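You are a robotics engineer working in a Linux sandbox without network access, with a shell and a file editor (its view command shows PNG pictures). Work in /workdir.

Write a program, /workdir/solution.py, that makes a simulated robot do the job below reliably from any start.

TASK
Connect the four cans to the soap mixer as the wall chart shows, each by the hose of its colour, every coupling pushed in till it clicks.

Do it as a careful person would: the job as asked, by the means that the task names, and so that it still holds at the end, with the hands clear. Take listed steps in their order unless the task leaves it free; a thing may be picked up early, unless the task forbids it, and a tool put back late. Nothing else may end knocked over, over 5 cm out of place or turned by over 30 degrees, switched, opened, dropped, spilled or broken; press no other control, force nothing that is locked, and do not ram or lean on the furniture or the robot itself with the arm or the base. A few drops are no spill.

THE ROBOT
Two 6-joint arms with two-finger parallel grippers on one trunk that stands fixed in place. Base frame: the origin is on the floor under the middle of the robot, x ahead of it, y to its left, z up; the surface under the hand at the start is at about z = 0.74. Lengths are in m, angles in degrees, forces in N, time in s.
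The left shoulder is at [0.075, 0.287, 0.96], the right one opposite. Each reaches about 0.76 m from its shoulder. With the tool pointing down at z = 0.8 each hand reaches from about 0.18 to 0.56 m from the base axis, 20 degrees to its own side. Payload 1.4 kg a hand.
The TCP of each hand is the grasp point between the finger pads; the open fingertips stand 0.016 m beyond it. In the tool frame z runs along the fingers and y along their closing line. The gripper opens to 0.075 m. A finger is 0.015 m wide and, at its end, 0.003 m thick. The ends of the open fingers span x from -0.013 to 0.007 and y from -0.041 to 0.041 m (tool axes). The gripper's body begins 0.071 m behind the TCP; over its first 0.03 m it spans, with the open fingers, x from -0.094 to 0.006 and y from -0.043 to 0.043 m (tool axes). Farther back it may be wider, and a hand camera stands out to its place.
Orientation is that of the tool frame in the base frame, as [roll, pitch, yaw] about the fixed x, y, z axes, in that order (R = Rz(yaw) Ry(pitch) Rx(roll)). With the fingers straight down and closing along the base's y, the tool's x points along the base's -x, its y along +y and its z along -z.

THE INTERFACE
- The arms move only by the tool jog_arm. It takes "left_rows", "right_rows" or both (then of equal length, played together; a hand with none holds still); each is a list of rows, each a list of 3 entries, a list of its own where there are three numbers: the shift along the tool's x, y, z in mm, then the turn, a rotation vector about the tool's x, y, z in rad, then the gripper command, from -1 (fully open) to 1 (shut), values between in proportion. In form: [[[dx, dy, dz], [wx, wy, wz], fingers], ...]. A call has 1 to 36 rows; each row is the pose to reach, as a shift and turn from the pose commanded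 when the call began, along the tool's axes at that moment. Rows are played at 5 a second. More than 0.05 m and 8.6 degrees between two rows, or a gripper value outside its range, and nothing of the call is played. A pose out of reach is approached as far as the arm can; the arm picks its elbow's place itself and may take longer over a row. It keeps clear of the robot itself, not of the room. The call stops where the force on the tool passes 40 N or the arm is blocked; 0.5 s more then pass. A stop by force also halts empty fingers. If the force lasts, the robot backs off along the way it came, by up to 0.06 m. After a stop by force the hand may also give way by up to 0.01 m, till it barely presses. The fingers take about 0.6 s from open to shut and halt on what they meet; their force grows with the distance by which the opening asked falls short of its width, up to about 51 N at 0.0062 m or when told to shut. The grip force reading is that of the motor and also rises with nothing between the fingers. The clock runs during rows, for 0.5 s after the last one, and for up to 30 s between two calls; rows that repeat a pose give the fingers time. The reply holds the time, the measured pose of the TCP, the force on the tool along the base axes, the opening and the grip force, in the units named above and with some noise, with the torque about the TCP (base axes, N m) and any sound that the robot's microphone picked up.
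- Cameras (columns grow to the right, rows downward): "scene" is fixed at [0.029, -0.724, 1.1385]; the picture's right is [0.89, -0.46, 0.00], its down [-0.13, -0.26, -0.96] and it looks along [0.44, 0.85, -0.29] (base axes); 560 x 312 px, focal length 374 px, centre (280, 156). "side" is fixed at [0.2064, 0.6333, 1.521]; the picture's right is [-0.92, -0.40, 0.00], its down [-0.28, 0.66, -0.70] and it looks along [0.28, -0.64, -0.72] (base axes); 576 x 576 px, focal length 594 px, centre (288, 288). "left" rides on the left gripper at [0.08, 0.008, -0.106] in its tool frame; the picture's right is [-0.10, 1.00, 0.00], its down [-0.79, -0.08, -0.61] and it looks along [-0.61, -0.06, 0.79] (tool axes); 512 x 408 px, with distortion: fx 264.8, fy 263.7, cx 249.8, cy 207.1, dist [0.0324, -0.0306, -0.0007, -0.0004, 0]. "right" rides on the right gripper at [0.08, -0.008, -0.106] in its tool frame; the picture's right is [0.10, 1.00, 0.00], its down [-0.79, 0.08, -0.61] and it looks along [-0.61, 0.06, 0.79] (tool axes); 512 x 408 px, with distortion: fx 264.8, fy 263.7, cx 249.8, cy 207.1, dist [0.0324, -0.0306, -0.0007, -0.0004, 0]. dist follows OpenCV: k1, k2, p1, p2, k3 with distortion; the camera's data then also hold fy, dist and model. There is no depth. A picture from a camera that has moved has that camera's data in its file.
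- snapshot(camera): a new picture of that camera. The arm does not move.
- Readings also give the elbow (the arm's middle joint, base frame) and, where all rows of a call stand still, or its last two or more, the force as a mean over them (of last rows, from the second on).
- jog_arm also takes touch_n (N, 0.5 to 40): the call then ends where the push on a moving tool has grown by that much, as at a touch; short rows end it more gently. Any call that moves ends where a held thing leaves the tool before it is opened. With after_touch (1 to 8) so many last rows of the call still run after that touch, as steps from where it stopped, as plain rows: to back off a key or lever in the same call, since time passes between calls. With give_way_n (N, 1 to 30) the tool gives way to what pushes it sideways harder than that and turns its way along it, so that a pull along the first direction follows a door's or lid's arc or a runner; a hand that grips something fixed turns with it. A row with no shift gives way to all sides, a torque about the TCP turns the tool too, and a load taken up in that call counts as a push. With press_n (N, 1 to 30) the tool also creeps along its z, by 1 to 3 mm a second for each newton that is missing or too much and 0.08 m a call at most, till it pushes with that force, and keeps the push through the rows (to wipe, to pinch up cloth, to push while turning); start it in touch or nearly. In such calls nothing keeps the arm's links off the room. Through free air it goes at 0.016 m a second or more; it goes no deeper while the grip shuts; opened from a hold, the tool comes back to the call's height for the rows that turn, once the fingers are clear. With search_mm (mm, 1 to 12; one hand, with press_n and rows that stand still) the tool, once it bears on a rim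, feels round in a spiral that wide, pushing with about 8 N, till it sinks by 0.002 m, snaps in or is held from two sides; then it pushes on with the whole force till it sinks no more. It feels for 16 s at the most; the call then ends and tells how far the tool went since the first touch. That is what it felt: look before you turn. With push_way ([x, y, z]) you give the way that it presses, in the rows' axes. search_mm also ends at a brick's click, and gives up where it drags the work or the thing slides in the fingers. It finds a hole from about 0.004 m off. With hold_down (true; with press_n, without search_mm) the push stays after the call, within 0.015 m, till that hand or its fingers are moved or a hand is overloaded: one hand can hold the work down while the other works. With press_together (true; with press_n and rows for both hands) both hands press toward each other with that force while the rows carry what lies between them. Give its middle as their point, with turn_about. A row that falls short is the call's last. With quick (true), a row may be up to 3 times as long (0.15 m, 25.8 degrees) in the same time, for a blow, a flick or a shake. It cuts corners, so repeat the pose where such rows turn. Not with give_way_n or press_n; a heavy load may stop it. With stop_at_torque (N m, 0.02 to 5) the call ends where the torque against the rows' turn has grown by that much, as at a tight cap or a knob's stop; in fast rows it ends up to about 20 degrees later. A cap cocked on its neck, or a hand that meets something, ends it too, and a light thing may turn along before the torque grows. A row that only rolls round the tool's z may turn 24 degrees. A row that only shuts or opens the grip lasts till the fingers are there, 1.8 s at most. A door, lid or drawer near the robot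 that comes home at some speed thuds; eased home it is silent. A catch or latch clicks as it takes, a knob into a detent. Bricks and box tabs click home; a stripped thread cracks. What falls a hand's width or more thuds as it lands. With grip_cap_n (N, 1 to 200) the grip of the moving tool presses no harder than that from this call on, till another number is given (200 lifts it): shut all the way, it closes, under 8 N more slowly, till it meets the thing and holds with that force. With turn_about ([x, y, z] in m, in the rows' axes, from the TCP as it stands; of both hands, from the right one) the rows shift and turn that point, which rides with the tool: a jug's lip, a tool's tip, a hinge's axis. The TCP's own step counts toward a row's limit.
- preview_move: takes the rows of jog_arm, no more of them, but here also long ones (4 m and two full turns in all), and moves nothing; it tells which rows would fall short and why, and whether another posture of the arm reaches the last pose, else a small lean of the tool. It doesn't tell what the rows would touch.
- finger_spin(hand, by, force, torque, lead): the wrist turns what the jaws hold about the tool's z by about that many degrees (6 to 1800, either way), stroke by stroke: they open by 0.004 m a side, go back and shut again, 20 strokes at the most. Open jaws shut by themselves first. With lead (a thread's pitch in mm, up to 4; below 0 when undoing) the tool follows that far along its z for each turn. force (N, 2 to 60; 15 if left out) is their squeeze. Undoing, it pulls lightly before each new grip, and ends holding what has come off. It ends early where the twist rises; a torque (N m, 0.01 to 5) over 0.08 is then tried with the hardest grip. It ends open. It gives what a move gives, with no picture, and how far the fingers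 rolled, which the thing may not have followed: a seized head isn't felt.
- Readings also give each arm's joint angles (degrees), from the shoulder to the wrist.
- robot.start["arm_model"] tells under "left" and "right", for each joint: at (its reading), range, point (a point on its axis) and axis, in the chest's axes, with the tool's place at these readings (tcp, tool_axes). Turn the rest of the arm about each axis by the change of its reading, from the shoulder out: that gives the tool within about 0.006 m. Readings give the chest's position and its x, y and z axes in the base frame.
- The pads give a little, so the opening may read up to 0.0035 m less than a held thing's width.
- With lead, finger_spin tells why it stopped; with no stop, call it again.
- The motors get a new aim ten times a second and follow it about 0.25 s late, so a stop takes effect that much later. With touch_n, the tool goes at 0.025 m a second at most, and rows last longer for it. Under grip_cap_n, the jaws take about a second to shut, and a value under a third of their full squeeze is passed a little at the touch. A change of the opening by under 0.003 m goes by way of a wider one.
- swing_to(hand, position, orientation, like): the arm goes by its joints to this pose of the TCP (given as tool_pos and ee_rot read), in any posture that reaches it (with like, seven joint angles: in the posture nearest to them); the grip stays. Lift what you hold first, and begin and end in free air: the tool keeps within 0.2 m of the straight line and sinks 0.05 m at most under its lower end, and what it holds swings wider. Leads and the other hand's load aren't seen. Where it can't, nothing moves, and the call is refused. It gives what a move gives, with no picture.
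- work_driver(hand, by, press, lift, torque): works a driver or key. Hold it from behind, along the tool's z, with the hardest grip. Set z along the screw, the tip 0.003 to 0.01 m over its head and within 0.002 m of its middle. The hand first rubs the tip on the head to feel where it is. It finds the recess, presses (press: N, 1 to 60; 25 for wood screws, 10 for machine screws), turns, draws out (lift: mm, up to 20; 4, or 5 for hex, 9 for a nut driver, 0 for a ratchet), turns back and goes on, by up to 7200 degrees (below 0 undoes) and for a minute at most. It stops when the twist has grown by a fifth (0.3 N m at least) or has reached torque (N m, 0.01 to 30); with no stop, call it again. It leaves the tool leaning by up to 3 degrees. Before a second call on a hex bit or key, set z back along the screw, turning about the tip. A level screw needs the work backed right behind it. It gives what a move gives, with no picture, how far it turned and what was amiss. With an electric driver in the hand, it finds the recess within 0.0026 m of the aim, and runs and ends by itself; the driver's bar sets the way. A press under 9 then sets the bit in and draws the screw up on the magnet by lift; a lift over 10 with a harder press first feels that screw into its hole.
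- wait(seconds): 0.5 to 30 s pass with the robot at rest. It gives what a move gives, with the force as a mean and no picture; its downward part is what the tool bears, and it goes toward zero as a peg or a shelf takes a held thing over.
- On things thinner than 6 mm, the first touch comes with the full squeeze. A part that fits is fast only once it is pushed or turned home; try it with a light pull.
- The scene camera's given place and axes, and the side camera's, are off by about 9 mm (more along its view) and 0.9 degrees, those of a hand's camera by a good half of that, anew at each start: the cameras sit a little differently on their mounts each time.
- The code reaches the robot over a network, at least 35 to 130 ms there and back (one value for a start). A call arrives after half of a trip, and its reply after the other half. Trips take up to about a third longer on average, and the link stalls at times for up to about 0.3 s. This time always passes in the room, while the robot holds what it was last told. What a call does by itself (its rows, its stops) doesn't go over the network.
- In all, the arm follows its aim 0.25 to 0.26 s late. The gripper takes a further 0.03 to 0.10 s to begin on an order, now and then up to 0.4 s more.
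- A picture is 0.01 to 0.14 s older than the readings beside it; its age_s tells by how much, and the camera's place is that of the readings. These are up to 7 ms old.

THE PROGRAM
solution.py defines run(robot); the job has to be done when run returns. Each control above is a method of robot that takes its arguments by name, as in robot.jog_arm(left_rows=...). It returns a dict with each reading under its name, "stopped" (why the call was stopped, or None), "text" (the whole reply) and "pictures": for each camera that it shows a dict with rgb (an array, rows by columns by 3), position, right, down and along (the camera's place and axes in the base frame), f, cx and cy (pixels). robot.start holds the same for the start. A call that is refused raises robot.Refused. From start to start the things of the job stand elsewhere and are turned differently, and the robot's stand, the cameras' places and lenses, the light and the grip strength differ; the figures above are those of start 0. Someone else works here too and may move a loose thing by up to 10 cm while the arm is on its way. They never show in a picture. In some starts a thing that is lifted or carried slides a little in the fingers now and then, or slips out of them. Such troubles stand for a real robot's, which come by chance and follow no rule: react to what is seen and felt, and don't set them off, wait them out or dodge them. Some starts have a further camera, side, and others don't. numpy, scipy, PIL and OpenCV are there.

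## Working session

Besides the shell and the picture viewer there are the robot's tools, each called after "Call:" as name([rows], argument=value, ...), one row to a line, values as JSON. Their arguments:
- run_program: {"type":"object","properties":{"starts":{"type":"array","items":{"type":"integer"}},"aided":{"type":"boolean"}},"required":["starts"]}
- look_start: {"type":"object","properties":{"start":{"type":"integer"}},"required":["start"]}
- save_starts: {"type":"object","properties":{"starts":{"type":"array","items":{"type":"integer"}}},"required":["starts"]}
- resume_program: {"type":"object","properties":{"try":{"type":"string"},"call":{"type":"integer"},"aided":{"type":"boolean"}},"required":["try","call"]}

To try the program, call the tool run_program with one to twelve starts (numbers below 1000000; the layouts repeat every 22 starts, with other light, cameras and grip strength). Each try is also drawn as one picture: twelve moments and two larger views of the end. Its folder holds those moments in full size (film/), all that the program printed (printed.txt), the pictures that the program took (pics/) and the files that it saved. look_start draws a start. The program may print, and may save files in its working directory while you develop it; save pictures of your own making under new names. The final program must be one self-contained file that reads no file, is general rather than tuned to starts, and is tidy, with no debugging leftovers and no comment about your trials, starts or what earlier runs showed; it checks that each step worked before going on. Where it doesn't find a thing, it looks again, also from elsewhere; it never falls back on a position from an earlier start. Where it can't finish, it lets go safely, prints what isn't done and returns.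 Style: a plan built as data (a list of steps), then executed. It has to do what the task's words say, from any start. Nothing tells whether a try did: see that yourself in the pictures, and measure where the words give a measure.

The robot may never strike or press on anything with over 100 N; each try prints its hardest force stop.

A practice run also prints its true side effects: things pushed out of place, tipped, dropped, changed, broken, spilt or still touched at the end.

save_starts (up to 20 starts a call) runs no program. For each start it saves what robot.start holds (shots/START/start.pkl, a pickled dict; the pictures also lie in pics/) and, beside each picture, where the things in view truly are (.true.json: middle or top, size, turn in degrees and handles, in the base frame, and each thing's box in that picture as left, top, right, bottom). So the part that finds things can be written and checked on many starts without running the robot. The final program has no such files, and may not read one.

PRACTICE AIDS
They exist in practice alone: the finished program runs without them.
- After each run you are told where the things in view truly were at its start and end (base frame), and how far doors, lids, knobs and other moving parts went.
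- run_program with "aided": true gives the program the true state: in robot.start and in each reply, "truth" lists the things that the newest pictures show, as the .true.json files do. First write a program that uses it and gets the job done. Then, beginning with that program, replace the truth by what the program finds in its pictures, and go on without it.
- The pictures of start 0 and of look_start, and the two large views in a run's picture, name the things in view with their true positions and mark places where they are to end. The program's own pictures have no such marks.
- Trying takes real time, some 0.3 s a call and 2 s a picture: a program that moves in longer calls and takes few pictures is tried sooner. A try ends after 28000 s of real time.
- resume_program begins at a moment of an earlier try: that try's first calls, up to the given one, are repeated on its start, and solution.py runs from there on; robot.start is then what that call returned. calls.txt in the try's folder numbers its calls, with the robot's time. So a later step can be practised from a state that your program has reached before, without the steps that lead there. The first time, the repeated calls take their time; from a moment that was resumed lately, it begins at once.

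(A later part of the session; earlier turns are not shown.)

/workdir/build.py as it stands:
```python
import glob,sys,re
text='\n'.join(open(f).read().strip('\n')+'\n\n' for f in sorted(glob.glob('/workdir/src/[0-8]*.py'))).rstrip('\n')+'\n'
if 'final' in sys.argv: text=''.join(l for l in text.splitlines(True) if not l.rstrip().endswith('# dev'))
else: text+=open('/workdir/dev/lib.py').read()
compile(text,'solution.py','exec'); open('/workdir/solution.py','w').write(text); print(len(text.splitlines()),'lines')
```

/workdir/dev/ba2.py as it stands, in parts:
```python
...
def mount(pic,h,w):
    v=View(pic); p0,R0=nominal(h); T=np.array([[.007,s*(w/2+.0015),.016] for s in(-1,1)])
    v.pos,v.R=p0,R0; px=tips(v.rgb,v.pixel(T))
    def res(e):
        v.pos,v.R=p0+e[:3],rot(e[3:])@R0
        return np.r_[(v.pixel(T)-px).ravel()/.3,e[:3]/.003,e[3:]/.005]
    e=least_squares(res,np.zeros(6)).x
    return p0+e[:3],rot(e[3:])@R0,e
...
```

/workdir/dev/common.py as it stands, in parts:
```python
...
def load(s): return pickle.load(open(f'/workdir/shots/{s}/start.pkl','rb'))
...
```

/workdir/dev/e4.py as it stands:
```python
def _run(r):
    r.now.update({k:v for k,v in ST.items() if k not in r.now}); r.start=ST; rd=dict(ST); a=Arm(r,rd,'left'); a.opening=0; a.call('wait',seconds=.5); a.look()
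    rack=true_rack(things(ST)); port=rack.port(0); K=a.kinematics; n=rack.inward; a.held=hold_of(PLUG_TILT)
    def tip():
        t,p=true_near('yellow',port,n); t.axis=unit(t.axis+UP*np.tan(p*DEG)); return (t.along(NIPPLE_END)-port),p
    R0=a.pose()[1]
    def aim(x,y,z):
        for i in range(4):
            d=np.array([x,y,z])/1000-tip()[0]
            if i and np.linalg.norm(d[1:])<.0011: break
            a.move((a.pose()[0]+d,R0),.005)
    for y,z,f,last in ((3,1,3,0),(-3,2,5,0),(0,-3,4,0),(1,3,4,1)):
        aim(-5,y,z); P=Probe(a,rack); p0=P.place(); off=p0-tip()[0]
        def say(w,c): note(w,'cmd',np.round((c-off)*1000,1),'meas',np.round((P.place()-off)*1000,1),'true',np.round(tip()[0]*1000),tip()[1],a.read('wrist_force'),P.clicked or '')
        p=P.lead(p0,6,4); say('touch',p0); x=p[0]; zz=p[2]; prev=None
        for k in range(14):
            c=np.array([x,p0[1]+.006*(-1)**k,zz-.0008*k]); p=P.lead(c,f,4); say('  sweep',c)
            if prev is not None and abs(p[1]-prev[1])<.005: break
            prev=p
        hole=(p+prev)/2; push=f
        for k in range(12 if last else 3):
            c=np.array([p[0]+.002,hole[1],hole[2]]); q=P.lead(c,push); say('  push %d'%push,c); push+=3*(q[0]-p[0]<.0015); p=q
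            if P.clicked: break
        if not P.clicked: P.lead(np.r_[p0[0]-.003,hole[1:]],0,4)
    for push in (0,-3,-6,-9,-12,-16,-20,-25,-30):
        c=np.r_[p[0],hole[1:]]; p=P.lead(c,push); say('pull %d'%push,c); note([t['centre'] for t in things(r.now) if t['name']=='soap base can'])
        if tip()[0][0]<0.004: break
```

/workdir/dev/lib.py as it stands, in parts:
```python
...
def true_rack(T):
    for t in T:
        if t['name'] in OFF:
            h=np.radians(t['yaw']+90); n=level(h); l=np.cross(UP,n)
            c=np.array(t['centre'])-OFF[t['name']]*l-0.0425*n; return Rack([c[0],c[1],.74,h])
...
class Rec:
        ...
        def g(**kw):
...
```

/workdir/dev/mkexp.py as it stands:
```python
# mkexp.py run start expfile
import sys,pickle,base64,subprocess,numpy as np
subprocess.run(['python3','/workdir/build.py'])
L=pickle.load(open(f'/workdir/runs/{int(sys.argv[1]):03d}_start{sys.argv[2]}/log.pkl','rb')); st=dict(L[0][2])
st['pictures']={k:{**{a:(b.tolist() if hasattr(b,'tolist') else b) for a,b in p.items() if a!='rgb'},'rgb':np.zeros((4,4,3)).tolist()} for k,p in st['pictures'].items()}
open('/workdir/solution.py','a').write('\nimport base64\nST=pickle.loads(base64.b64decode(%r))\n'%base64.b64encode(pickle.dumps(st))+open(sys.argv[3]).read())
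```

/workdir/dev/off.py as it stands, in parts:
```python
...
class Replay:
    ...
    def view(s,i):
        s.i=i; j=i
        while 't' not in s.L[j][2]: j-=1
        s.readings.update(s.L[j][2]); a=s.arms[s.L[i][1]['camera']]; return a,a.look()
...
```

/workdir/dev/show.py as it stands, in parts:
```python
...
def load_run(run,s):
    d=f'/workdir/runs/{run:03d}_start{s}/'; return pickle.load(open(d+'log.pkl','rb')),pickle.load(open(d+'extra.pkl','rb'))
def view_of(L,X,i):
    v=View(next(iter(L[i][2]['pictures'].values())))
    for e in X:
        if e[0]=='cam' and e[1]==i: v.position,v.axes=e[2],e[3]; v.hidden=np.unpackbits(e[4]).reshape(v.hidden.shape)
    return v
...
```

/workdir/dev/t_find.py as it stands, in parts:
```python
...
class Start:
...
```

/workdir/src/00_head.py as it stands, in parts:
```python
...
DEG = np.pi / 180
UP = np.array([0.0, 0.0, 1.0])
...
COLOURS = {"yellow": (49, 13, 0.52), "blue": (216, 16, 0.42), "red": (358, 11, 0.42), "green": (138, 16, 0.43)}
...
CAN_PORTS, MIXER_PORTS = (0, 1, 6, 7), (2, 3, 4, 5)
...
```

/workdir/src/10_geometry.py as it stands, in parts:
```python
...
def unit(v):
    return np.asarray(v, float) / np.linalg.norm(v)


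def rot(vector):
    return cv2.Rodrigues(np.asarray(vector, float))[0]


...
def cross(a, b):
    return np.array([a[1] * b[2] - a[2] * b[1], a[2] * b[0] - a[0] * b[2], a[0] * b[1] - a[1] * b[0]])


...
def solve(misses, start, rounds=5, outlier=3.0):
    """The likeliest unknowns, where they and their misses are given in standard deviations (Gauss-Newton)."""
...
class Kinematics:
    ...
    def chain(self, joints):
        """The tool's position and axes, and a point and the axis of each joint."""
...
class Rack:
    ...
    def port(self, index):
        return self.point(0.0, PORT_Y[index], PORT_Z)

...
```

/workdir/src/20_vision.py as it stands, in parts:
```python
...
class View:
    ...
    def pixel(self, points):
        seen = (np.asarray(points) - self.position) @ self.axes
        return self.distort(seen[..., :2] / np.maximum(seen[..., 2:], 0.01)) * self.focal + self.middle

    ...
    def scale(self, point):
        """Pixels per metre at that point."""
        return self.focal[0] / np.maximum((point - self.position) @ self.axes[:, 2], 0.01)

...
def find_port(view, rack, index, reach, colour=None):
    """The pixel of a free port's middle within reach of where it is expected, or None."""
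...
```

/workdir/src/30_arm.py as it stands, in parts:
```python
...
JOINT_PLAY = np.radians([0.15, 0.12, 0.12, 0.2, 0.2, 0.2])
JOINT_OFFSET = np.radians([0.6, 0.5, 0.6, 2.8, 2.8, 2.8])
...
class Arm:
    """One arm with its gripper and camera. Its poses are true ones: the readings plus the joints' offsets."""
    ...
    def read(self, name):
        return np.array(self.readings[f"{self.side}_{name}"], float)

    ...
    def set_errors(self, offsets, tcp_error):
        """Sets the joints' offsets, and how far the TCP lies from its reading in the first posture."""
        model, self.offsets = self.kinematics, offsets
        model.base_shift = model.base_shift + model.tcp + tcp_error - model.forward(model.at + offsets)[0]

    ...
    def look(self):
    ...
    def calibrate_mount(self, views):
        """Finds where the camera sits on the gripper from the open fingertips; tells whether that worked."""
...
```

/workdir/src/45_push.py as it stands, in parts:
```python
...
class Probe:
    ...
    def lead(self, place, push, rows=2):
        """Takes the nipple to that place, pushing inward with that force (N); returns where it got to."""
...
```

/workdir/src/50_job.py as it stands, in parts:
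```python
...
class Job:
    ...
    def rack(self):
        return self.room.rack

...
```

Call:
resume_program(try="007_start0", call=342, aided=true)

```text
start 0: the program ran to its end; ended at 643 s after 63 calls; force stops 0; side effects: mx yellow hose a is still touched; picture: runs/009_start0/film.png
truly, at the start (base frame, m): yellow hose middle [0.36, -0.02, 0.744]; yellow coupling middle [0.35, 0.236, 0.749], turned 2.0 degrees; yellow coupling middle [0.369, -0.277, 0.749], turned -178.0 degrees; blue hose middle [0.495, 0.059, 0.744]; blue coupling middle [0.489, 0.315, 0.749], turned 1.0 degrees; blue coupling middle [0.501, -0.198, 0.749], turned -179.0 degrees; red hose middle [0.321, 0.04, 0.744]; red coupling middle [0.31, 0.297, 0.749], turned 2.0 degrees; red coupling middle [0.333, -0.216, 0.749], turned -177.0 degrees; green hose middle [0.407, 0.089, 0.744]; green coupling middle [0.419, 0.346, 0.749], turned -3.0 degrees; green coupling middle [0.395, -0.167, 0.749], turned 177.0 degrees; colour can middle [0.587, -0.19, 0.83], turned -90.0 degrees; water can middle [0.587, 0.18, 0.83], turned -90.0 degrees; soap mixer middle [0.588, -0.005, 0.826], turned -90.0 degrees; scent can middle [0.587, -0.32, 0.83], turned -90.0 degrees
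truly, at the end (base frame, m): yellow hose middle [0.375, 0.152, 0.756]; yellow coupling middle [0.519, 0.313, 0.797], turned -90.0 degrees; yellow coupling middle [0.34, -0.093, 0.749], turned -173.0 degrees; blue hose middle [0.413, 0.056, 0.766]; blue coupling middle [0.532, 0.18, 0.795], turned -90.0 degrees; blue coupling middle [0.532, -0.08, 0.795], turned -90.0 degrees; red hose middle [0.314, 0.039, 0.744]; red coupling middle [0.31, 0.297, 0.749], turned 2.0 degrees; red coupling middle [0.331, -0.218, 0.749], turned -170.0 degrees; green hose middle [0.42, -0.185, 0.765]; green coupling middle [0.532, -0.03, 0.795], turned 91.0 degrees; green coupling middle [0.532, -0.32, 0.795], turned -90.0 degrees; soap base can middle [0.589, 0.31, 0.83], turned -90.0 degrees; water can middle [0.588, 0.18, 0.83], turned -90.0 degrees; filling spout middle [0.38, 0.577, 0.793], turned -90.0 degrees; mould side middle [0.455, -0.515, 0.768], turned 180.0 degrees
call("jog_arm", **{f"{self.side}_rows": rows}, **options)
  File "solution.py", line 575, in call
    reply = getattr(self.robot, tool)(**arguments)
  File "solution.py", line 1297, in g
    out=f(**kw); s.log.append((n,kw,out)); s.now.update(out)
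           ~~~~~~~~~~~~^^
Refused: row 1 steps farther than a row can; nothing moved

calls 63 snaps 0 troubles 0 lays 0 cpu 1
```

```bash
cd /workdir; grep -v '^  #' $(ls -d runs/* | tail -1)/notes.txt | sed 's/  */ /g'
```

```text
touch cmd [-5. 3. -0.1] meas [1.8 1.9 5.9] true [-0. 3. 5.] 3 [-3. 0.3 -2.4] 
 sweep cmd [1.8 9. 5.9] meas [1.5 5.6 5.5] true [-0. 5. 5.] 2 [-6.5 -1.9 -0.2] 
 sweep cmd [ 1.8 -3. 5.1] meas [ 1.5 -0.6 4.8] true [1. 2. 5.] 2 [-5.8 0.7 2.2] 
 sweep cmd [1.8 9. 4.3] meas [1.3 5.5 5.3] true [-0. 5. 5.] 2 [-6.5 -1.5 0.8] 
 sweep cmd [ 1.8 -3. 3.5] meas [ 1.5 -0.9 3.3] true [1. 2. 3.] 2 [-2.8 1.2 2.4] 
 sweep cmd [1.8 9. 2.7] meas [1.3 5.7 3.3] true [-0. 5. 3.] 2 [-0.7 -0.5 1.7] 
 sweep cmd [ 1.8 -3. 1.9] meas [ 1.5 -1.6 2.4] true [1. 1. 2.] 2 [-2.2 0.9 2.2] 
 sweep cmd [1.8 9. 1.1] meas [1.5 5.5 0.8] true [-0. 5. 1.] 2 [-4.7 -0.3 1.7] 
 sweep cmd [ 1.8 -3. 0.3] meas [ 2.5 -2.4 1.3] true [2. 0. 1.] 2 [0. 1. 0.4] 
 sweep cmd [ 1.8 9. -0.5] meas [2.3 2.7 1.1] true [2. 2. 1.] 2 [-3.6 -1.8 0.1] 
 sweep cmd [ 1.8 -3. -1.3] meas [ 3.3 -2. -0.1] true [ 3. 0. -0.] 2 [-4.2 -0.6 0.9] 
 push 3 cmd [5.3 0.3 0.5] meas [4.8 0.1 0.3] true [ 4. 0. -0.] 2 [-6.7 -0.5 1.3] 
 push 6 cmd [6.8 0.3 0.5] meas [ 6.3 -0.9 1. ] true [ 5. 0. -0.] 2 [-7.4 0.2 -1. ] 
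 push 9 cmd [8.3 0.3 0.5] meas [8.8 0.2 1.7] true [ 7. 0. -0.] 2 [-12.9 0.1 -0.2] 
touch cmd [-4. -3. 1.9] meas [ 1.3 -2.7 6.9] true [-0. -3. 7.] 4 [ 0.9 0.4 -1.2] 
 sweep cmd [1.3 3. 6.9] meas [ 1.3 -0.3 6.8] true [-0. -3. 6.] 2 [-6.3 -0.7 -0.9] 
 sweep cmd [ 1.3 -9. 6.1] meas [ 1.3 -4.7 6.4] true [-0. -4. 5.] 2 [-2.1 1.3 -2. ] 
 push 5 cmd [ 3.3 -2.5 6.6] meas [ 1.5 -1.8 6.5] true [-0. -4. 5.] 2 [-6.8 0.6 0.8] 
 push 8 cmd [ 3.5 -2.5 6.6] meas [ 3.1 -2.3 7.3] true [ 1. -4. 6.] 2 [-7.8 -0.3 0.1] 
 push 8 cmd [ 5.1 -2.5 6.6] meas [ 3.1 -2.6 6.7] true [ 1. -4. 6.] 2 [-14.5 -0.3 3. ] 
touch cmd [-4. 0. -2.6] meas [ 2.8 -0.1 3.5] true [2. 1. 2.] 4 [ 0.1 0.3 -5.3] 
 sweep cmd [2.8 6. 3.5] meas [2.9 1.7 3.1] true [2. 1. 1.] 2 [-5.6 -2.5 -2.1] 
 sweep cmd [ 2.8 -6. 2.7] meas [ 3.4 -3.3 2.8] true [3. 0. 1.] 2 [-5.5 1.6 -1.2] 
 push 4 cmd [ 5.4 -0.8 3. ] meas [ 3.5 -0.6 1.8] true [3. 0. 0.] 1 [-5.9 -0.9 -0.7] 
 push 7 cmd [ 5.5 -0.8 3. ] meas [ 5. -1.1 2.7] true [4. 0. 0.] 1 [-2.4 0.3 -2.7] 
 push 10 cmd [ 7. -0.8 3. ] meas [ 6.1 -1.1 3.4] true [4. 0. 0.] 1 [-9.4 -0.9 -2.7] 
touch cmd [-5. 1. 2.5] meas [1.8 2.2 8.9] true [1. 2. 8.] 3 [-5.1 -1.2 -1.3] 
 sweep cmd [1.8 7. 8.9] meas [1.6 4.9 8.7] true [1. 5. 7.] 1 [-4.7 -0.3 -2.6] 
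 sweep cmd [ 1.8 -5. 8.1] meas [ 1.8 -1.7 8.5] true [1. 1. 7.] 1 [-3.7 1.4 2.1] 
 sweep cmd [1.8 7. 7.3] meas [1.6 4.8 8.4] true [1. 4. 7.] 1 [-7. -2.9 1.4] 
 sweep cmd [ 1.8 -5. 6.5] meas [ 1.9 -1.6 7.3] true [1. 1. 6.] 1 [-0.5 1.3 -0.5] 
 sweep cmd [1.8 7. 5.7] meas [1.7 4.1 7.4] true [1. 4. 6.] 1 [-6.7 -1.2 1.1] 
 sweep cmd [ 1.8 -5. 4.9] meas [ 1.7 -2.6 6. ] true [1. 0. 5.] 1 [-4.9 1.7 2.3] 
 sweep cmd [1.8 7. 4.1] meas [1.6 4.2 5.2] true [1. 4. 4.] 1 [-6.4 -2.3 0.4] 
 sweep cmd [ 1.8 -5. 3.3] meas [ 2. -1. 4.3] true [1. 2. 3.] 1 [ 1. 0.4 -0.7] 
 sweep cmd [1.8 7. 2.5] meas [1.7 3.4 4.1] true [1. 3. 3.] 1 [-5.7 -2.2 1.9] 
 push 4 cmd [3.7 1.2 4.2] meas [2. 0.4 3.7] true [1. 3. 2.] 1 [-9. 1.1 1.5] 
 push 7 cmd [4. 1.2 4.2] meas [2.5 0.6 4.7] true [2. 3. 3.] 1 [ 0.5 0.3 -2.1] 
 push 10 cmd [4.5 1.2 4.2] meas [3.2 1.5 5.2] true [2. 3. 3.] 1 [-2.2 -0.2 -1.8] 
 push 13 cmd [5.2 1.2 4.2] meas [3.8 1.9 5.4] true [2. 3. 3.] 0 [-16.5 -0.2 0.7] 
 push 16 cmd [5.8 1.2 4.2] meas [4.4 2.5 5.7] true [2. 3. 3.] 0 [-20.7 -1.4 1.2] 
 push 19 cmd [6.4 1.2 4.2] meas [5. 1.2 6.3] true [2. 3. 3.] 0 [-15. -0.3 0. ] 
 push 22 cmd [7. 1.2 4.2] meas [5.7 1.4 7. ] true [2. 3. 3.] 0 [-19.6 -1.1 -0.7] 
 push 25 cmd [7.7 1.2 4.2] meas [6.1 1.2 7.6] true [2. 3. 3.] -1 [-25. -0.9 0. ] 
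 push 28 cmd [8.1 1.2 4.2] meas [6.6 1.2 7.7] true [2. 3. 3.] -1 [-31.8 -1. 1. ] 
 push 31 cmd [8.6 1.2 4.2] meas [7.1 1.2 7.9] true [2. 3. 3.] -1 [-27.3 0. 4.5] 
 push 34 cmd [9.1 1.2 4.2] meas [-8.5 0.4 -3.7] true [-7. 3. -6.] -4 [-1.1 -0.2 -0.5] 
Traceback (most recent call last):
 File "solution.py", line 1317, in run
 try: _run(r)
 ~~~~^^^
 File "solution.py", line 1345, in _run
 c=np.array([p[0]+.002,hole[1],hole[2]]); q=P.lead(c,push); say(' push %d'%push,c); push+=3*(q[0]-p[0]<.0015); p=q
 ~~~~~~^^^^^^^^
 File "solution.py", line 872, in lead
 reply = arm.follow(list(np.linspace(self.asked, joints, rows + 1)[1:]), hold=0, asked=self.asked)
 File "solution.py", line 625, in follow
 reply = self.call("jog_arm", **{f"{self.side}_rows": rows}, **options)
 File "solution.py", line 575, in call
 reply = getattr(self.robot, tool)(**arguments)
 File "solution.py", line 1297, in g
 out=f(**kw); s.log.append((n,kw,out)); s.now.update(out)
Refused: row 1 steps farther than a row can; nothing moved
```

```bash
cd /workdir && python3 - <<'E'
s=open('dev/e4.py').read()
s=s.replace('((3,1,3,0),(-3,2,5,0),(0,-3,4,0),(1,3,4,1))','((4,-1,3,0),(-4,-1,4,0),(0,0,3,0),(-1,-1,5,0),(1,0,4,1))').replace('.006*(-1)**k','.012*(-1)**k').replace('<.005: break','<.009: break').replace('P.lead(c,f,4)','P.lead(c,f,6)').replace('12 if last else 3','9 if last else 2').replace("'cmd',np.round((c-off)*1000,1),","")
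open('dev/e4.py','w').write(s)
E
python3 dev/mkexp.py 7 0 dev/e4.py
```

```text
1320 lines
```

Call:
resume_program(try="007_start0", call=342, aided=true)

```text
start 0: the program ran to its end; ended at 685 s after 82 calls; force stops 0; side effects: mx yellow hose a is still touched; picture: runs/010_start0/film.png
truly, at the start (base frame, m): yellow hose middle [0.36, -0.02, 0.744]; yellow coupling middle [0.35, 0.236, 0.749], turned 2.0 degrees; yellow coupling middle [0.369, -0.277, 0.749], turned -178.0 degrees; blue hose middle [0.495, 0.059, 0.744]; blue coupling middle [0.489, 0.315, 0.749], turned 1.0 degrees; blue coupling middle [0.501, -0.198, 0.749], turned -179.0 degrees; red hose middle [0.321, 0.04, 0.744]; red coupling middle [0.31, 0.297, 0.749], turned 2.0 degrees; red coupling middle [0.333, -0.216, 0.749], turned -177.0 degrees; green hose middle [0.407, 0.089, 0.744]; green coupling middle [0.419, 0.346, 0.749], turned -3.0 degrees; green coupling middle [0.395, -0.167, 0.749], turned 177.0 degrees; colour can middle [0.587, -0.19, 0.83], turned -90.0 degrees; water can middle [0.587, 0.18, 0.83], turned -90.0 degrees; soap mixer middle [0.588, -0.005, 0.826], turned -90.0 degrees; scent can middle [0.587, -0.32, 0.83], turned -90.0 degrees
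truly, at the end (base frame, m): yellow hose middle [0.375, 0.155, 0.754]; yellow coupling middle [0.52, 0.31, 0.795], turned -90.0 degrees; yellow coupling middle [0.338, -0.09, 0.749], turned -176.0 degrees; blue hose middle [0.413, 0.056, 0.766]; blue coupling middle [0.532, 0.18, 0.795], turned -90.0 degrees; blue coupling middle [0.532, -0.08, 0.795], turned -90.0 degrees; red hose middle [0.314, 0.039, 0.744]; red coupling middle [0.31, 0.297, 0.749], turned 2.0 degrees; red coupling middle [0.331, -0.218, 0.749], turned -170.0 degrees; green hose middle [0.42, -0.185, 0.765]; green coupling middle [0.532, -0.03, 0.795], turned 91.0 degrees; green coupling middle [0.532, -0.32, 0.795], turned -90.0 degrees; soap base can middle [0.587, 0.31, 0.83], turned -90.0 degrees; water can middle [0.588, 0.18, 0.83], turned -90.0 degrees; filling spout middle [0.38, 0.577, 0.793], turned -90.0 degrees; mould side middle [0.455, -0.515, 0.768], turned 180.0 degrees
calls 83 snaps 0 troubles 0 lays 0 cpu 1
```

```bash
cd /workdir; grep -v '^  #' $(ls -d runs/* | tail -1)/notes.txt | sed 's/  */ /g'
```

```text
touch meas [1.2 4.4 5.4] true [-0. 5. 5.] 4 [-2.5 0.3 0.9] 
 sweep meas [ 0.8 13.4 5.1] true [-0. 13. 4.] 2 [-4.9 -1.6 0.8] 
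 sweep meas [ 0.9 -5.3 4.2] true [ 1. -3. 3.] 2 [-0.3 1.5 -0.3] 
 sweep meas [ 0.9 14. 4.2] true [-0. 14. 3.] 2 [-4.4 -0.9 1.2] 
 sweep meas [ 1. -6. 2.8] true [ 1. -3. 2.] 2 [-1.2 1.5 1.9] 
 sweep meas [ 0.9 13.6 2.4] true [-0. 13. 1.] 2 [-6.6 -1.7 1.2] 
 sweep meas [ 2.4 -3.3 1.8] true [ 2. -1. 1.] 2 [0.6 2.5 0.2] 
 sweep meas [2. 4.4 2. ] true [2. 2. 1.] 2 [-3.2 -3.8 -0.4] 
 push 3 meas [ 3.2 -0.6 1.9] true [ 3. 1. -0.] 2 [ 0. 1.2 -3.4] 
 push 6 meas [ 3.9 -0.4 2.1] true [ 3. 1. -1.] 1 [-1.5 -0.7 -0.6] 
touch meas [ 1.9 -2.6 3.7] true [-0. -4. 3.] 3 [-0.8 0.3 0.2] 
 sweep meas [2. 4.5 3.3] true [1. 2. 3.] 2 [-8.1 -2.2 0.8] 
 sweep meas [ 1.3 -12. 2.3] true [ -0. -12. 2.] 2 [-2.7 1.7 1.9] 
 sweep meas [3.1 4.4 2.1] true [2. 1. 1.] 2 [-5.5 -1.1 0.6] 
 sweep meas [ 3.1 -4.7 0.9] true [ 2. -3. 1.] 2 [-4.4 3.3 1.2] 
 sweep meas [3.7 1.5 1.3] true [ 3. -2. -0.] 2 [-2. -2.6 -1.1] 
 push 4 meas [ 5.9 -1.8 1. ] true [ 5. -2. -1.] 1 [-8.3 0.7 2.4] 
 push 4 meas [ 7.9 -1.9 1.1] true [ 7. -2. -1.] 1 [-7. 1.3 3.1] 
touch meas [1.8 0.3 5.3] true [-0. 1. 5.] 3 [-5.2 0.8 -0.6] 
 sweep meas [1.1 6.9 5.1] true [-0. 5. 4.] 1 [-8.2 -2.6 0.9] 
 sweep meas [ 1.3 -8.7 4.6] true [ 1. -7. 3.] 1 [ 1.4 1.9 -0.8] 
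 sweep meas [ 0.9 10.2 4. ] true [-0. 9. 3.] 2 [-6.9 -1.7 1.1] 
 sweep meas [ 1.2 -9.6 2.8] true [ 1. -8. 2.] 1 [-5.9 1.5 2.7] 
 sweep meas [0.7 9.5 2. ] true [-0. 8. 1.] 1 [-5. -1.6 2.4] 
 sweep meas [ 2.1 -5.5 1.9] true [ 1. -3. 2.] 2 [-2.2 2.6 -0.5] 
 sweep meas [2.1 2.8 1.8] true [2. 0. 0.] 1 [-8. -4.4 1.9] 
 push 3 meas [ 2.9 -2.4 1.2] true [ 2. -1. 0.] 1 [-4.6 0.5 -2.5] 
 push 6 meas [ 3.8 -2.3 2. ] true [ 2. -1. 0.] 1 [-7.4 0.9 -2.4] 
touch meas [1.8 0.7 4.2] true [-0. 0. 4.] 3 [-6.2 -0.1 -1.2] 
 sweep meas [1.7 6. 4.3] true [1. 3. 3.] 1 [-7.4 -3.4 -1.1] 
 sweep meas [ 1.8 -4.4 4.2] true [ 1. -4. 3.] 1 [-1.1 2. -2.3] 
 sweep meas [1.8 6.4 4.2] true [1. 3. 4.] 1 [-9.9 -2.5 1.5] 
 sweep meas [ 1.6 -3.6 2.9] true [ 1. -3. 3.] 1 [-4.2 1.6 1.2] 
 sweep meas [1.6 8.5 2.1] true [1. 5. 1.] 1 [-6.5 -2.7 -0.3] 
 sweep meas [ 2.5 -2.7 1.9] true [ 2. -2. 1.] 1 [ 1.1 3.5 -1. ] 
 sweep meas [2.7 5.1 1.8] true [2. 2. 1.] 1 [-5.6 -2.5 -0.2] 
 push 5 meas [3.4 0.9 1.5] true [2. 0. 1.] 0 [-7.9 0.9 -1.4] 
 push 8 meas [4.4 1.5 2.2] true [3. 0. 1.] 0 [-6.5 -1.2 -4.3] 
touch meas [1.5 0.7 7.7] true [1. 1. 8.] 2 [-4. -1.4 -0.9] 
 sweep meas [1.2 8.1 7.6] true [1. 8. 7.] 0 [-6.6 -1.9 -1.6] 
 sweep meas [ 1.1 -7.2 6.8] true [ 1. -5. 6.] 0 [-3.8 0.7 -1.2] 
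 sweep meas [1.1 7.8 7.7] true [1. 7. 7.] 0 [-5.2 -2.5 0.6] 
 sweep meas [ 1.2 -8.7 6.6] true [ 1. -6. 6.] 0 [ 0. 2.3 -0.6] 
 sweep meas [1.2 9.2 5.7] true [1. 9. 5.] 0 [-9.3 -3. 1.2] 
 sweep meas [ 1.1 -5.7 4.2] true [ 1. -3. 4.] 0 [-4.6 2. 0.3] 
 sweep meas [1.2 7.7 4. ] true [1. 7. 3.] 0 [-7.6 -0.6 1.5] 
 sweep meas [ 1.3 -6.2 2.9] true [ 1. -3. 3.] 0 [-3.5 1.4 2.7] 
 sweep meas [1.3 8.7 2.6] true [1. 8. 2.] 0 [-6.2 -1.5 1.7] 
 sweep meas [ 1.8 -3.8 2.2] true [ 1. -1. 2.] 0 [-0.3 2.7 -0.6] 
 sweep meas [1.9 3.4 2.1] true [2. 2. 1.] 0 [-6.7 -3.7 0. ] 
 push 4 meas [ 2.4 -1.6 1.6] true [2. 1. 1.] -1 [-3.4 1. -4.9] 
 push 7 meas [ 3.6 -1.4 2.3] true [3. 0. 1.] -1 [-6.7 0. -0.6] 
 push 10 meas [ 5.3 -1.5 3. ] true [4. 0. 1.] -1 [-11. -0.3 -1.6] 
 push 10 meas [ 6.7 -1.6 3.1] true [5. 0. 1.] -1 [-9.5 0.8 -2.3] 
 push 13 meas [ 9.1 -2. 4.1] true [7. 0. 1.] -1 [-12.8 0.4 -4.1] 
 push 13 meas [10.8 -1.5 3.7] true [9. 0. 0.] -2 [-15.7 -0.7 -3.1] 
 push 13 meas [11.3 -1.9 3.6] true [9. 0. 0.] -2 [-12.7 -0.3 -2.1] 
 push 16 meas [12. -1.6 4.1] true [9. 0. 0.] -2 [-7.7 -0.2 -5.4] 
 push 19 meas [12.7 -1.5 4.7] true [10. 0. 0.] -2 [-14.9 0. -4.6] 
pull 0 meas [ 7.1 -2. 0.6] true [7. 0. 0.] -2 [-12.6 0. 7.3] 
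[[0.587, 0.31, 0.83]]
pull -3 meas [ 6.1 -1. 0.9] true [ 7. 0. -0.] -1 [ 6.5 0.4 -3.4] 
[[0.587, 0.31, 0.83]]
pull -6 meas [ 4. -0.5 -0.1] true [ 5. 0. -0.] -1 [ 6.2 -0.8 -1.5] 
[[0.587, 0.31, 0.83]]
pull -9 meas [-0. 0.1 -1.2] true [ 2. 0. -0.] -1 [ 4. -0.8 3.3] 
[[0.587, 0.31, 0.83]]
```

```bash
cd /workdir && python3 - <<'E'
s=open('dev/e4.py').read()
s=s.replace('((4,-1,3,0),(-4,-1,4,0),(0,0,3,0),(-1,-1,5,0),(1,0,4,1))','((2,-2,3,1),)')
a=s.index('        for k in range(9 if'); b=s.index('        if not P.clicked')
s=s[:a]+'''        for d,push in ((5,5),(9,10),(12,14),(13,17),(14,20),(15,23),(15.5,26),(16,29)):
            c=np.array([x+d/1000,hole[1],hole[2]]); p=P.lead(c,push); say('  push %d'%push,c)
            if P.clicked: break
'''+s[b:]
open('dev/e4.py','w').write(s)
E
python3 dev/mkexp.py 7 0 dev/e4.py
```

```text
1320 lines
```

Call:
resume_program(try="007_start0", call=342, aided=true)

```text
start 0: the program ran to its end; ended at 589 s after 20 calls; force stops 0; side effects: mx yellow hose a is still touched; picture: runs/011_start0/film.png
truly, at the start (base frame, m): yellow hose middle [0.36, -0.02, 0.744]; yellow coupling middle [0.35, 0.236, 0.749], turned 2.0 degrees; yellow coupling middle [0.369, -0.277, 0.749], turned -178.0 degrees; blue hose middle [0.495, 0.059, 0.744]; blue coupling middle [0.489, 0.315, 0.749], turned 1.0 degrees; blue coupling middle [0.501, -0.198, 0.749], turned -179.0 degrees; red hose middle [0.321, 0.04, 0.744]; red coupling middle [0.31, 0.297, 0.749], turned 2.0 degrees; red coupling middle [0.333, -0.216, 0.749], turned -177.0 degrees; green hose middle [0.407, 0.089, 0.744]; green coupling middle [0.419, 0.346, 0.749], turned -3.0 degrees; green coupling middle [0.395, -0.167, 0.749], turned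 177.0 degrees; colour can middle [0.587, -0.19, 0.83], turned -90.0 degrees; water can middle [0.587, 0.18, 0.83], turned -90.0 degrees; soap mixer middle [0.588, -0.005, 0.826], turned -90.0 degrees; scent can middle [0.587, -0.32, 0.83], turned -90.0 degrees
truly, at the end (base frame, m): yellow hose middle [0.34, 0.154, 0.746]; yellow coupling middle [0.459, 0.309, 0.751], turned -90.0 degrees; yellow coupling middle [0.34, -0.092, 0.749], turned -175.0 degrees; blue hose middle [0.413, 0.056, 0.766]; blue coupling middle [0.532, 0.18, 0.795], turned -90.0 degrees; blue coupling middle [0.532, -0.08, 0.795], turned -90.0 degrees; red hose middle [0.311, 0.039, 0.744]; red coupling middle [0.308, 0.295, 0.749], turned -4.0 degrees; red coupling middle [0.331, -0.218, 0.749], turned -170.0 degrees; green hose middle [0.42, -0.185, 0.765]; green coupling middle [0.532, -0.03, 0.795], turned 91.0 degrees; green coupling middle [0.532, -0.32, 0.795], turned -90.0 degrees; soap base can middle [0.587, 0.31, 0.83], turned -90.0 degrees; water can middle [0.588, 0.18, 0.83], turned -90.0 degrees; filling spout middle [0.38, 0.577, 0.793], turned -90.0 degrees; mould side middle [0.455, -0.515, 0.768], turned 180.0 degrees
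calls 21 snaps 1 troubles 0 lays 0 cpu 1
```

```bash
cd /workdir; grep -v '^  #' $(ls -d runs/* | tail -1)/notes.txt | sed 's/  */ /g'; grep heard $(ls -d runs/* | tail -1)/notes.txt
```

```text
touch meas [1.6 1.9 4. ] true [1. 2. 4.] 4 [-2.6 0. -3.9] 
 sweep meas [ 0.9 10.6 3. ] true [-0. 10. 1.] 1 [-0.8 -1.6 0.7] 
 sweep meas [ 1.4 -3.8 2.3] true [ 1. -2. 1.] 1 [-2.5 2.1 1.4] 
 sweep meas [1.2 4.3 2.4] true [1. 1. 1.] 2 [-5. -3.2 -0.6] 
 push 5 meas [ 5.8 -1.4 1.6] true [ 5. 0. -1.] 1 [-7.5 0.9 -0.2] 
 push 10 meas [10.8 -1.2 2.4] true [9. 0. 0.] 1 [-14.1 0.6 0.3] 
 push 14 meas [13.1 -0.5 3.3] true [10. 0. 0.] 1 [-17.4 -0.1 -0.3] 
 push 17 meas [14.9 -1. 4.2] true [12. 0. 0.] 0 [-6.1 0.7 -3.4] 
 push 20 meas [16.7 -1.3 4.8] true [13. 0. 0.] 0 [-8.6 -0.4 -3.7] True
pull 0 meas [12.8 0.1 0.8] true [13. 0. 0.] 1 [-0.3 -0.3 2.7] True
[[0.588, 0.31, 0.83]]
pull -3 meas [12.4 0.2 1.1] true [13. 0. -0.] 2 [ 9. 0.2 -4.1] True
[[0.588, 0.31, 0.83]]
pull -6 meas [11.8 0.4 0. ] true [13. 0. -0.] 2 [ 2.7 -0.7 -1.1] True
[[0.588, 0.31, 0.83]]
pull -9 meas [10.6 0.5 -0.7] true [12. 0. -0.] 2 [ 4.5 -0.9 0. ] True
[[0.588, 0.31, 0.83]]
pull -12 meas [ 8.5 0.5 -2.4] true [12. 0. -0.] 2 [7. 0.5 1. ] True
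[[0.587, 0.31, 0.83]]
pull -16 meas [ 5.3 0.5 -3.4] true [ 9. 0. -0.] 2 [ 6.6 -0.7 2.5] True
[[0.586, 0.31, 0.83]]
pull -20 meas [-0.9 0.5 -5.3] true [ 5. 0. -0.] 2 [6.4 0.2 6.5] True
[[0.586, 0.31, 0.83]]
pull -25 meas [-63.3 -2.3 -46.1] true [-59. -1. -49.] -11 [ 2.9 -0.4 1.2] True
[[0.587, 0.31, 0.83]]
  #12 l 2 [-10.9   0.2   2. ]  t 580.4 [0.5213, 0.3084, 0.7929] F [-8.6, -0.4, -3.7] w 0.0164  {'heard': 'snap', 'stops so far': '1, the hardest at 40 N'}
  #20 l 2 [22.2 -0.4 -5.2]  t 588.7 [0.4447, 0.3075, 0.7516] F [2.9, -0.4, 1.2] w 0.0164  {'heard': 'pop', 'stops so far': '1, the hardest at 40 N'}
```

```bash
cd /workdir/dev && cat > t_ba6.py <<'E'
from show import *
from multiprocessing import Pool
def things(o):
    t=o.get('truth') or []; return t['things'] if isinstance(t,dict) else t
def gather(run,s):
    L,X=load_run(run,s); r=Replay(L); rack=true_rack(things(L[0][2])); cols=dict(zip(CAN_PORTS,COLOURS)); D={}
    for h in ('left','right'):
        ids=[i for i in range(len(L)) if L[i][0]=='snapshot' and L[i][1]['camera']==h]; obs=[]
        a=r.arms[h]; a.calibrate_mount([r.view(i)[1] for i in ids[1:3]])
        for i in ids[3:]:
            v=view_of(L,X,i); q=r.view(i)[1].joints; P=[];C=[]
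            E=[e for e in X if e[1]==i and e[0]!='cam']
            if any(e[0] in('before','after') for e in E): continue
            for k in range(8):
                px=find_port(v,rack,k,.02,cols.get(k))
                if px is not None: P.append((rack.port(k),px))
            for e in E:
                if e[0]=='located':
                    T=[np.array(t['centre']) for t in things(L[i][2]) if t['name']==e[2]+' coupling']
                    if T: C.append((min(T,key=lambda t:np.linalg.norm(t-e[3])),v.pixel(e[3]),np.linalg.norm(e[3]-v.position)))
            if P or C: obs.append((i,q,P,C))
        D[s,h]=(a.mount,obs)
    return D
G={'none':[1e-6],'tip':[.008]*3,'baseR':[.04]*3,'flex':[.03]*3,'gain':[.015]*6,'links':[.004]*3,'tiltB':[.02]*2}
M=[['none'],['tip'],['baseR'],['flex'],['gain'],['links'],['tiltB']]
def job(kv):
    (s,h),(mount,obs)=kv; obs=obs[::1+len(obs)//22]; st=load(s); a=Arm(Start(st),dict(st),h); v=a.look(); K=a.kinematics; out=[]
    for m in M:
        ex=np.concatenate([G[k] for k in m]); n=len(ex); sp=np.r_[ex,[.003]*3,JOINT_OFFSET,np.tile(JOINT_PLAY,len(obs))]
        def f(x,dist=False):
            z=x*sp; e=z[n+3:].reshape(-1,6); R=[]; g={k:np.zeros(len(G[k])) for k in G}; j=0; a.set_errors(e[0],z[n:n+3]); dd=[]
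            for k in m: g[k]=z[j:j+len(G[k])]; j+=len(G[k])
            for (i,q,P,C),p in zip(obs,e[1:]):
                dq=e[0]+p+g['gain']*(q-K.at)
                if 'flex' in m:
                    t,A,pts,ax=K.chain(q); w=t+A@[-.03,0,-.1]
                    for k in (1,2,3): dq[k]+=g['flex'][k-1]*(cross(w-pts[k],-UP)@ax[k])/.3
                t,A,pts,ax=K.chain(q+dq)
                if 'links' in m: t=t+sum(g['links'][k]*unit(pts[k+2]-pts[k+1]) for k in range(3))
                if 'tiltB' in m: B=rot([*g['tiltB'],0]); t=pts[0]+B@(t-pts[0]); A=B@A
                A=rot(g['baseR'])@A@rot(g['tip'])
                v.position,v.axes=t+A@mount[0],A@mount[1]
                X=np.array([o[0] for o in P+C]); px=np.array([o[1] for o in P+C]); w=np.array([.0005]*len(P)+[.0007]*len(C))
                R.append(((v.pixel(X)-px)/(.3+w*v.scale(X))[:,None]).ravel()); dd+=[c[2]/np.linalg.norm(c[0]-v.position)-1 for c in C]
            return np.array(dd) if dist else np.concatenate(R)
        x=solve(f,np.zeros(len(sp)),4); z=x*sp
        out.append((x@x+(f(x)**2).sum(),z[:n],z[n:n+3],z[n+3:n+9],len(f(x)),f(x,True),z[n+9:].reshape(-1,6).std(0)))
    return out
if __name__=='__main__':
    D={**gather(7,0),**gather(7,1)}
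    R=Pool(2).map(job,list(D.items())); print(M)
    for k,o in zip(D,R): print(k,o[0][4],np.round([c[0] for c in o]),'tcp',o[0][2]*1000,'off',o[0][3]/DEG,'\n dist%',np.round(o[0][5]*100,1),'play',o[0][6]/DEG)
    tot=np.sum([[c[0] for c in o] for o in R],0); print(tot)
    for b in np.argsort(tot)[:2]:
        print(M[b])
        for k,o in zip(D,R): print(k,np.round(o[b][1]*1000,1),np.round(o[b][3]/DEG,1))
E
time python3 t_ba6.py
```

```text
[['none'], ['tip'], ['baseR'], ['flex'], ['gain'], ['links'], ['tiltB']]
(0, 'left') 80 [45. 42. 36. 28. 30. 37. 37.] tcp [ 0.596  -9.3394  3.8789] off [ 0.6174  0.8445  0.3122 -4.4347  1.9193 -0.2272] 
 dist% [-1.3 -3.2 -1.3 -0.8] play [0.0696 0.0686 0.0603 0.0958 0.0628 0.0468]
(0, 'right') 94 [29. 22. 24. 18. 17. 18. 24.] tcp [ 3.8342 -1.1978  4.2282] off [0.4722 0.4533 0.3893 0.2215 1.3048 0.3614] 
 dist% [-3.8 -3.4] play [0.055  0.0548 0.0566 0.099  0.0757 0.0384]
(1, 'left') 90 [31. 30. 30. 25. 26. 27. 28.] tcp [ 2.634  -0.2123  2.3172] off [-0.0463  0.58    0.5705 -2.4579 -0.7229  2.5869] 
 dist% [-1.1 -3.  -1.9] play [0.0754 0.035  0.0418 0.0746 0.0699 0.0283]
(1, 'right') 116 [33. 31. 22. 18. 15. 22. 21.] tcp [ 0.6263 -2.1847  2.8569] off [ 0.7721  1.1375  0.0811 -0.6894  2.6243  0.3481] 
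 dist% [-0.2  2. ] play [0.0672 0.0619 0.0542 0.0881 0.0634 0.0507]
[138.8444 124.0871 112.0399  89.4234  87.5139 103.5957 108.4633]
['gain']
(0, 'left') [ 2.7  7.3 -6.2 -8.5  1.3  2.5] [ 0.6 -0.   0.6 -4.4  1.8 -0.3]
(0, 'right') [  1.2   3.9  -4.3 -11.8  -6.1   0.7] [ 0.4 -0.2  0.4  0.2  1.3  0.4]
(1, 'left') [-0.1  6.8 -0.8 -4.8 -5.9  1.5] [-0.1  0.2  0.6 -2.4 -0.7  2.5]
(1, 'right') [  2.1   8.6  -1.7 -10.1  -4.    1.6] [ 0.7  0.   0.2 -0.2  2.9  0.2]
['flex']
(0, 'left') [ 9.5 -3.1 28. ] [ 0.5 -0.2  0.5 -4.4  2.  -0.3]
(0, 'right') [ 5.1 -3.4 35.6] [ 0.4 -0.   0.4  0.2  1.3  0.4]
(1, 'left') [ 5.2  2.6 19.2] [-0.2  0.1  0.4 -2.4 -0.7  2.5]
(1, 'right') [ 6.9 -2.2 30.6] [ 0.7  0.   0.1 -0.6  2.9  0.2]
real	1m7.235s
user	1m41.296s
sys	0m1.275s
```

```bash
cd /workdir/dev && python3 - <<'E'
from show import *
for s,col,ids in ((0,'green',range(178,187)),(1,'blue',range(235,257))):
    L,X=load_run(7,s)
    for i in ids:
        o=L[i][2]; h='right' if s==0 else 'left'
        if L[i][0]!='snapshot': print(i,o[h+'_tool_pos'],o[h+'_ee_rot'],o[h+'_wrist_force'],o[h+'_gripper_width'],[(t['centre'],t['yaw'],t['tilt']) for t in o['truth'] if t['name']==col+' coupling' and np.linalg.norm(np.array(t['centre'])-o[h+'_tool_pos'])<.15])
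E
python3 show.py 7 1: 217 235 238 245 247 249 341 384 402
```

```text
179 [0.392, 0.0855, 0.779] [-180.0, 46.5, -93.5] [-3.3, -2.0, 0.6] 0.03 [([0.396, 0.104, 0.749], -4.0, 90)]
180 [0.3907, 0.0863, 0.7615] [179.8, 46.3, -93.6] [-3.4, -3.5, 2.0] 0.03 [([0.396, 0.104, 0.749], -4.0, 90)]
181 [0.3924, 0.0873, 0.7611] [-179.5, 46.5, -92.8] [-4.2, -3.0, 1.6] 0.03 [([0.396, 0.104, 0.749], -4.0, 90)]
182 [0.3926, 0.0873, 0.7613] [-179.5, 46.5, -92.8] [-1.6, -0.6, 1.4] 0.0164 [([0.396, 0.104, 0.749], -4.0, 90)]
183 [0.3915, 0.0849, 0.8184] [-179.7, 46.4, -93.0] [-0.7, -0.3, -3.9] 0.0164 [([0.394, 0.1, 0.802], -8.0, 110)]
185 [0.4226, -0.0518, 0.8344] [178.3, 47.3, 179.3] [2.7, 3.6, -2.0] 0.0164 [([0.442, -0.054, 0.824], -95.0, 114)]
236 [0.3987, -0.0254, 0.8219] [178.8, 37.9, 103.4] [2.7, -3.9, -0.6] 0.0302 [([0.399, -0.038, 0.749], 17.0, 90)]
237 [0.399, -0.0257, 0.8099] [179.1, 38.0, 104.0] [0.1, -0.1, 2.4] 0.0302 [([0.399, -0.038, 0.749], 17.0, 90)]
239 [0.3999, -0.019, 0.7777] [179.2, 37.9, 104.5] [-0.1, -0.4, 2.7] 0.0302 [([0.399, -0.038, 0.749], 17.0, 90)]
241 [0.3993, -0.0184, 0.7758] [178.8, 38.1, 103.5] [0.5, 0.4, 1.7] 0.0302 [([0.399, -0.038, 0.749], 17.0, 90)]
242 [0.3991, -0.0168, 0.7577] [179.0, 38.1, 103.7] [0.3, 0.3, 2.4] 0.0302 [([0.399, -0.038, 0.749], 17.0, 90)]
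243 [0.3987, -0.017, 0.7574] [179.2, 38.2, 103.8] [-1.0, 0.9, 2.0] 0.0162 [([0.399, -0.038, 0.749], 17.0, 90)]
244 [0.4001, -0.0218, 0.8155] [179.2, 38.3, 103.5] [1.1, 0.8, -3.3] 0.0162 [([0.401, -0.042, 0.806], 17.0, 90)]
246 [0.3793, 0.0974, 0.8326] [175.0, 45.5, 174.7] [2.9, -3.1, -2.0] 0.0162 [([0.398, 0.095, 0.827], 99.0, 97)]
248 [0.38, 0.0483, 0.8326] [175.0, 46.5, 174.6] [-1.1, 3.7, 0.3] 0.0162 [([0.399, 0.046, 0.827], 100.0, 98)]
250 [0.3797, 0.0764, 0.8308] [174.5, 46.3, 175.1] [3.2, -3.2, -2.0] 0.0162 [([0.398, 0.074, 0.825], 101.0, 98)]
252 [0.4337, 0.0736, 0.7957] [175.1, 45.4, 175.2] [-3.1, 2.0, 2.1] 0.0162 [([0.452, 0.071, 0.791], 99.0, 97)]
253 [0.4503, 0.0712, 0.7961] [175.3, 45.7, 175.0] [-4.0, 2.2, 0.9] 0.0162 [([0.469, 0.069, 0.792], 99.0, 98)]
254 [0.4481, 0.0733, 0.7942] [175.0, 45.4, 174.8] [1.4, -1.9, -1.2] 0.0162 [([0.466, 0.071, 0.789], 99.0, 97)]
255 [0.448, 0.0731, 0.7949] [175.1, 45.5, 174.6] [1.5, -0.4, -2.2] 0.0162 [([0.466, 0.071, 0.79], 99.0, 98)]
```

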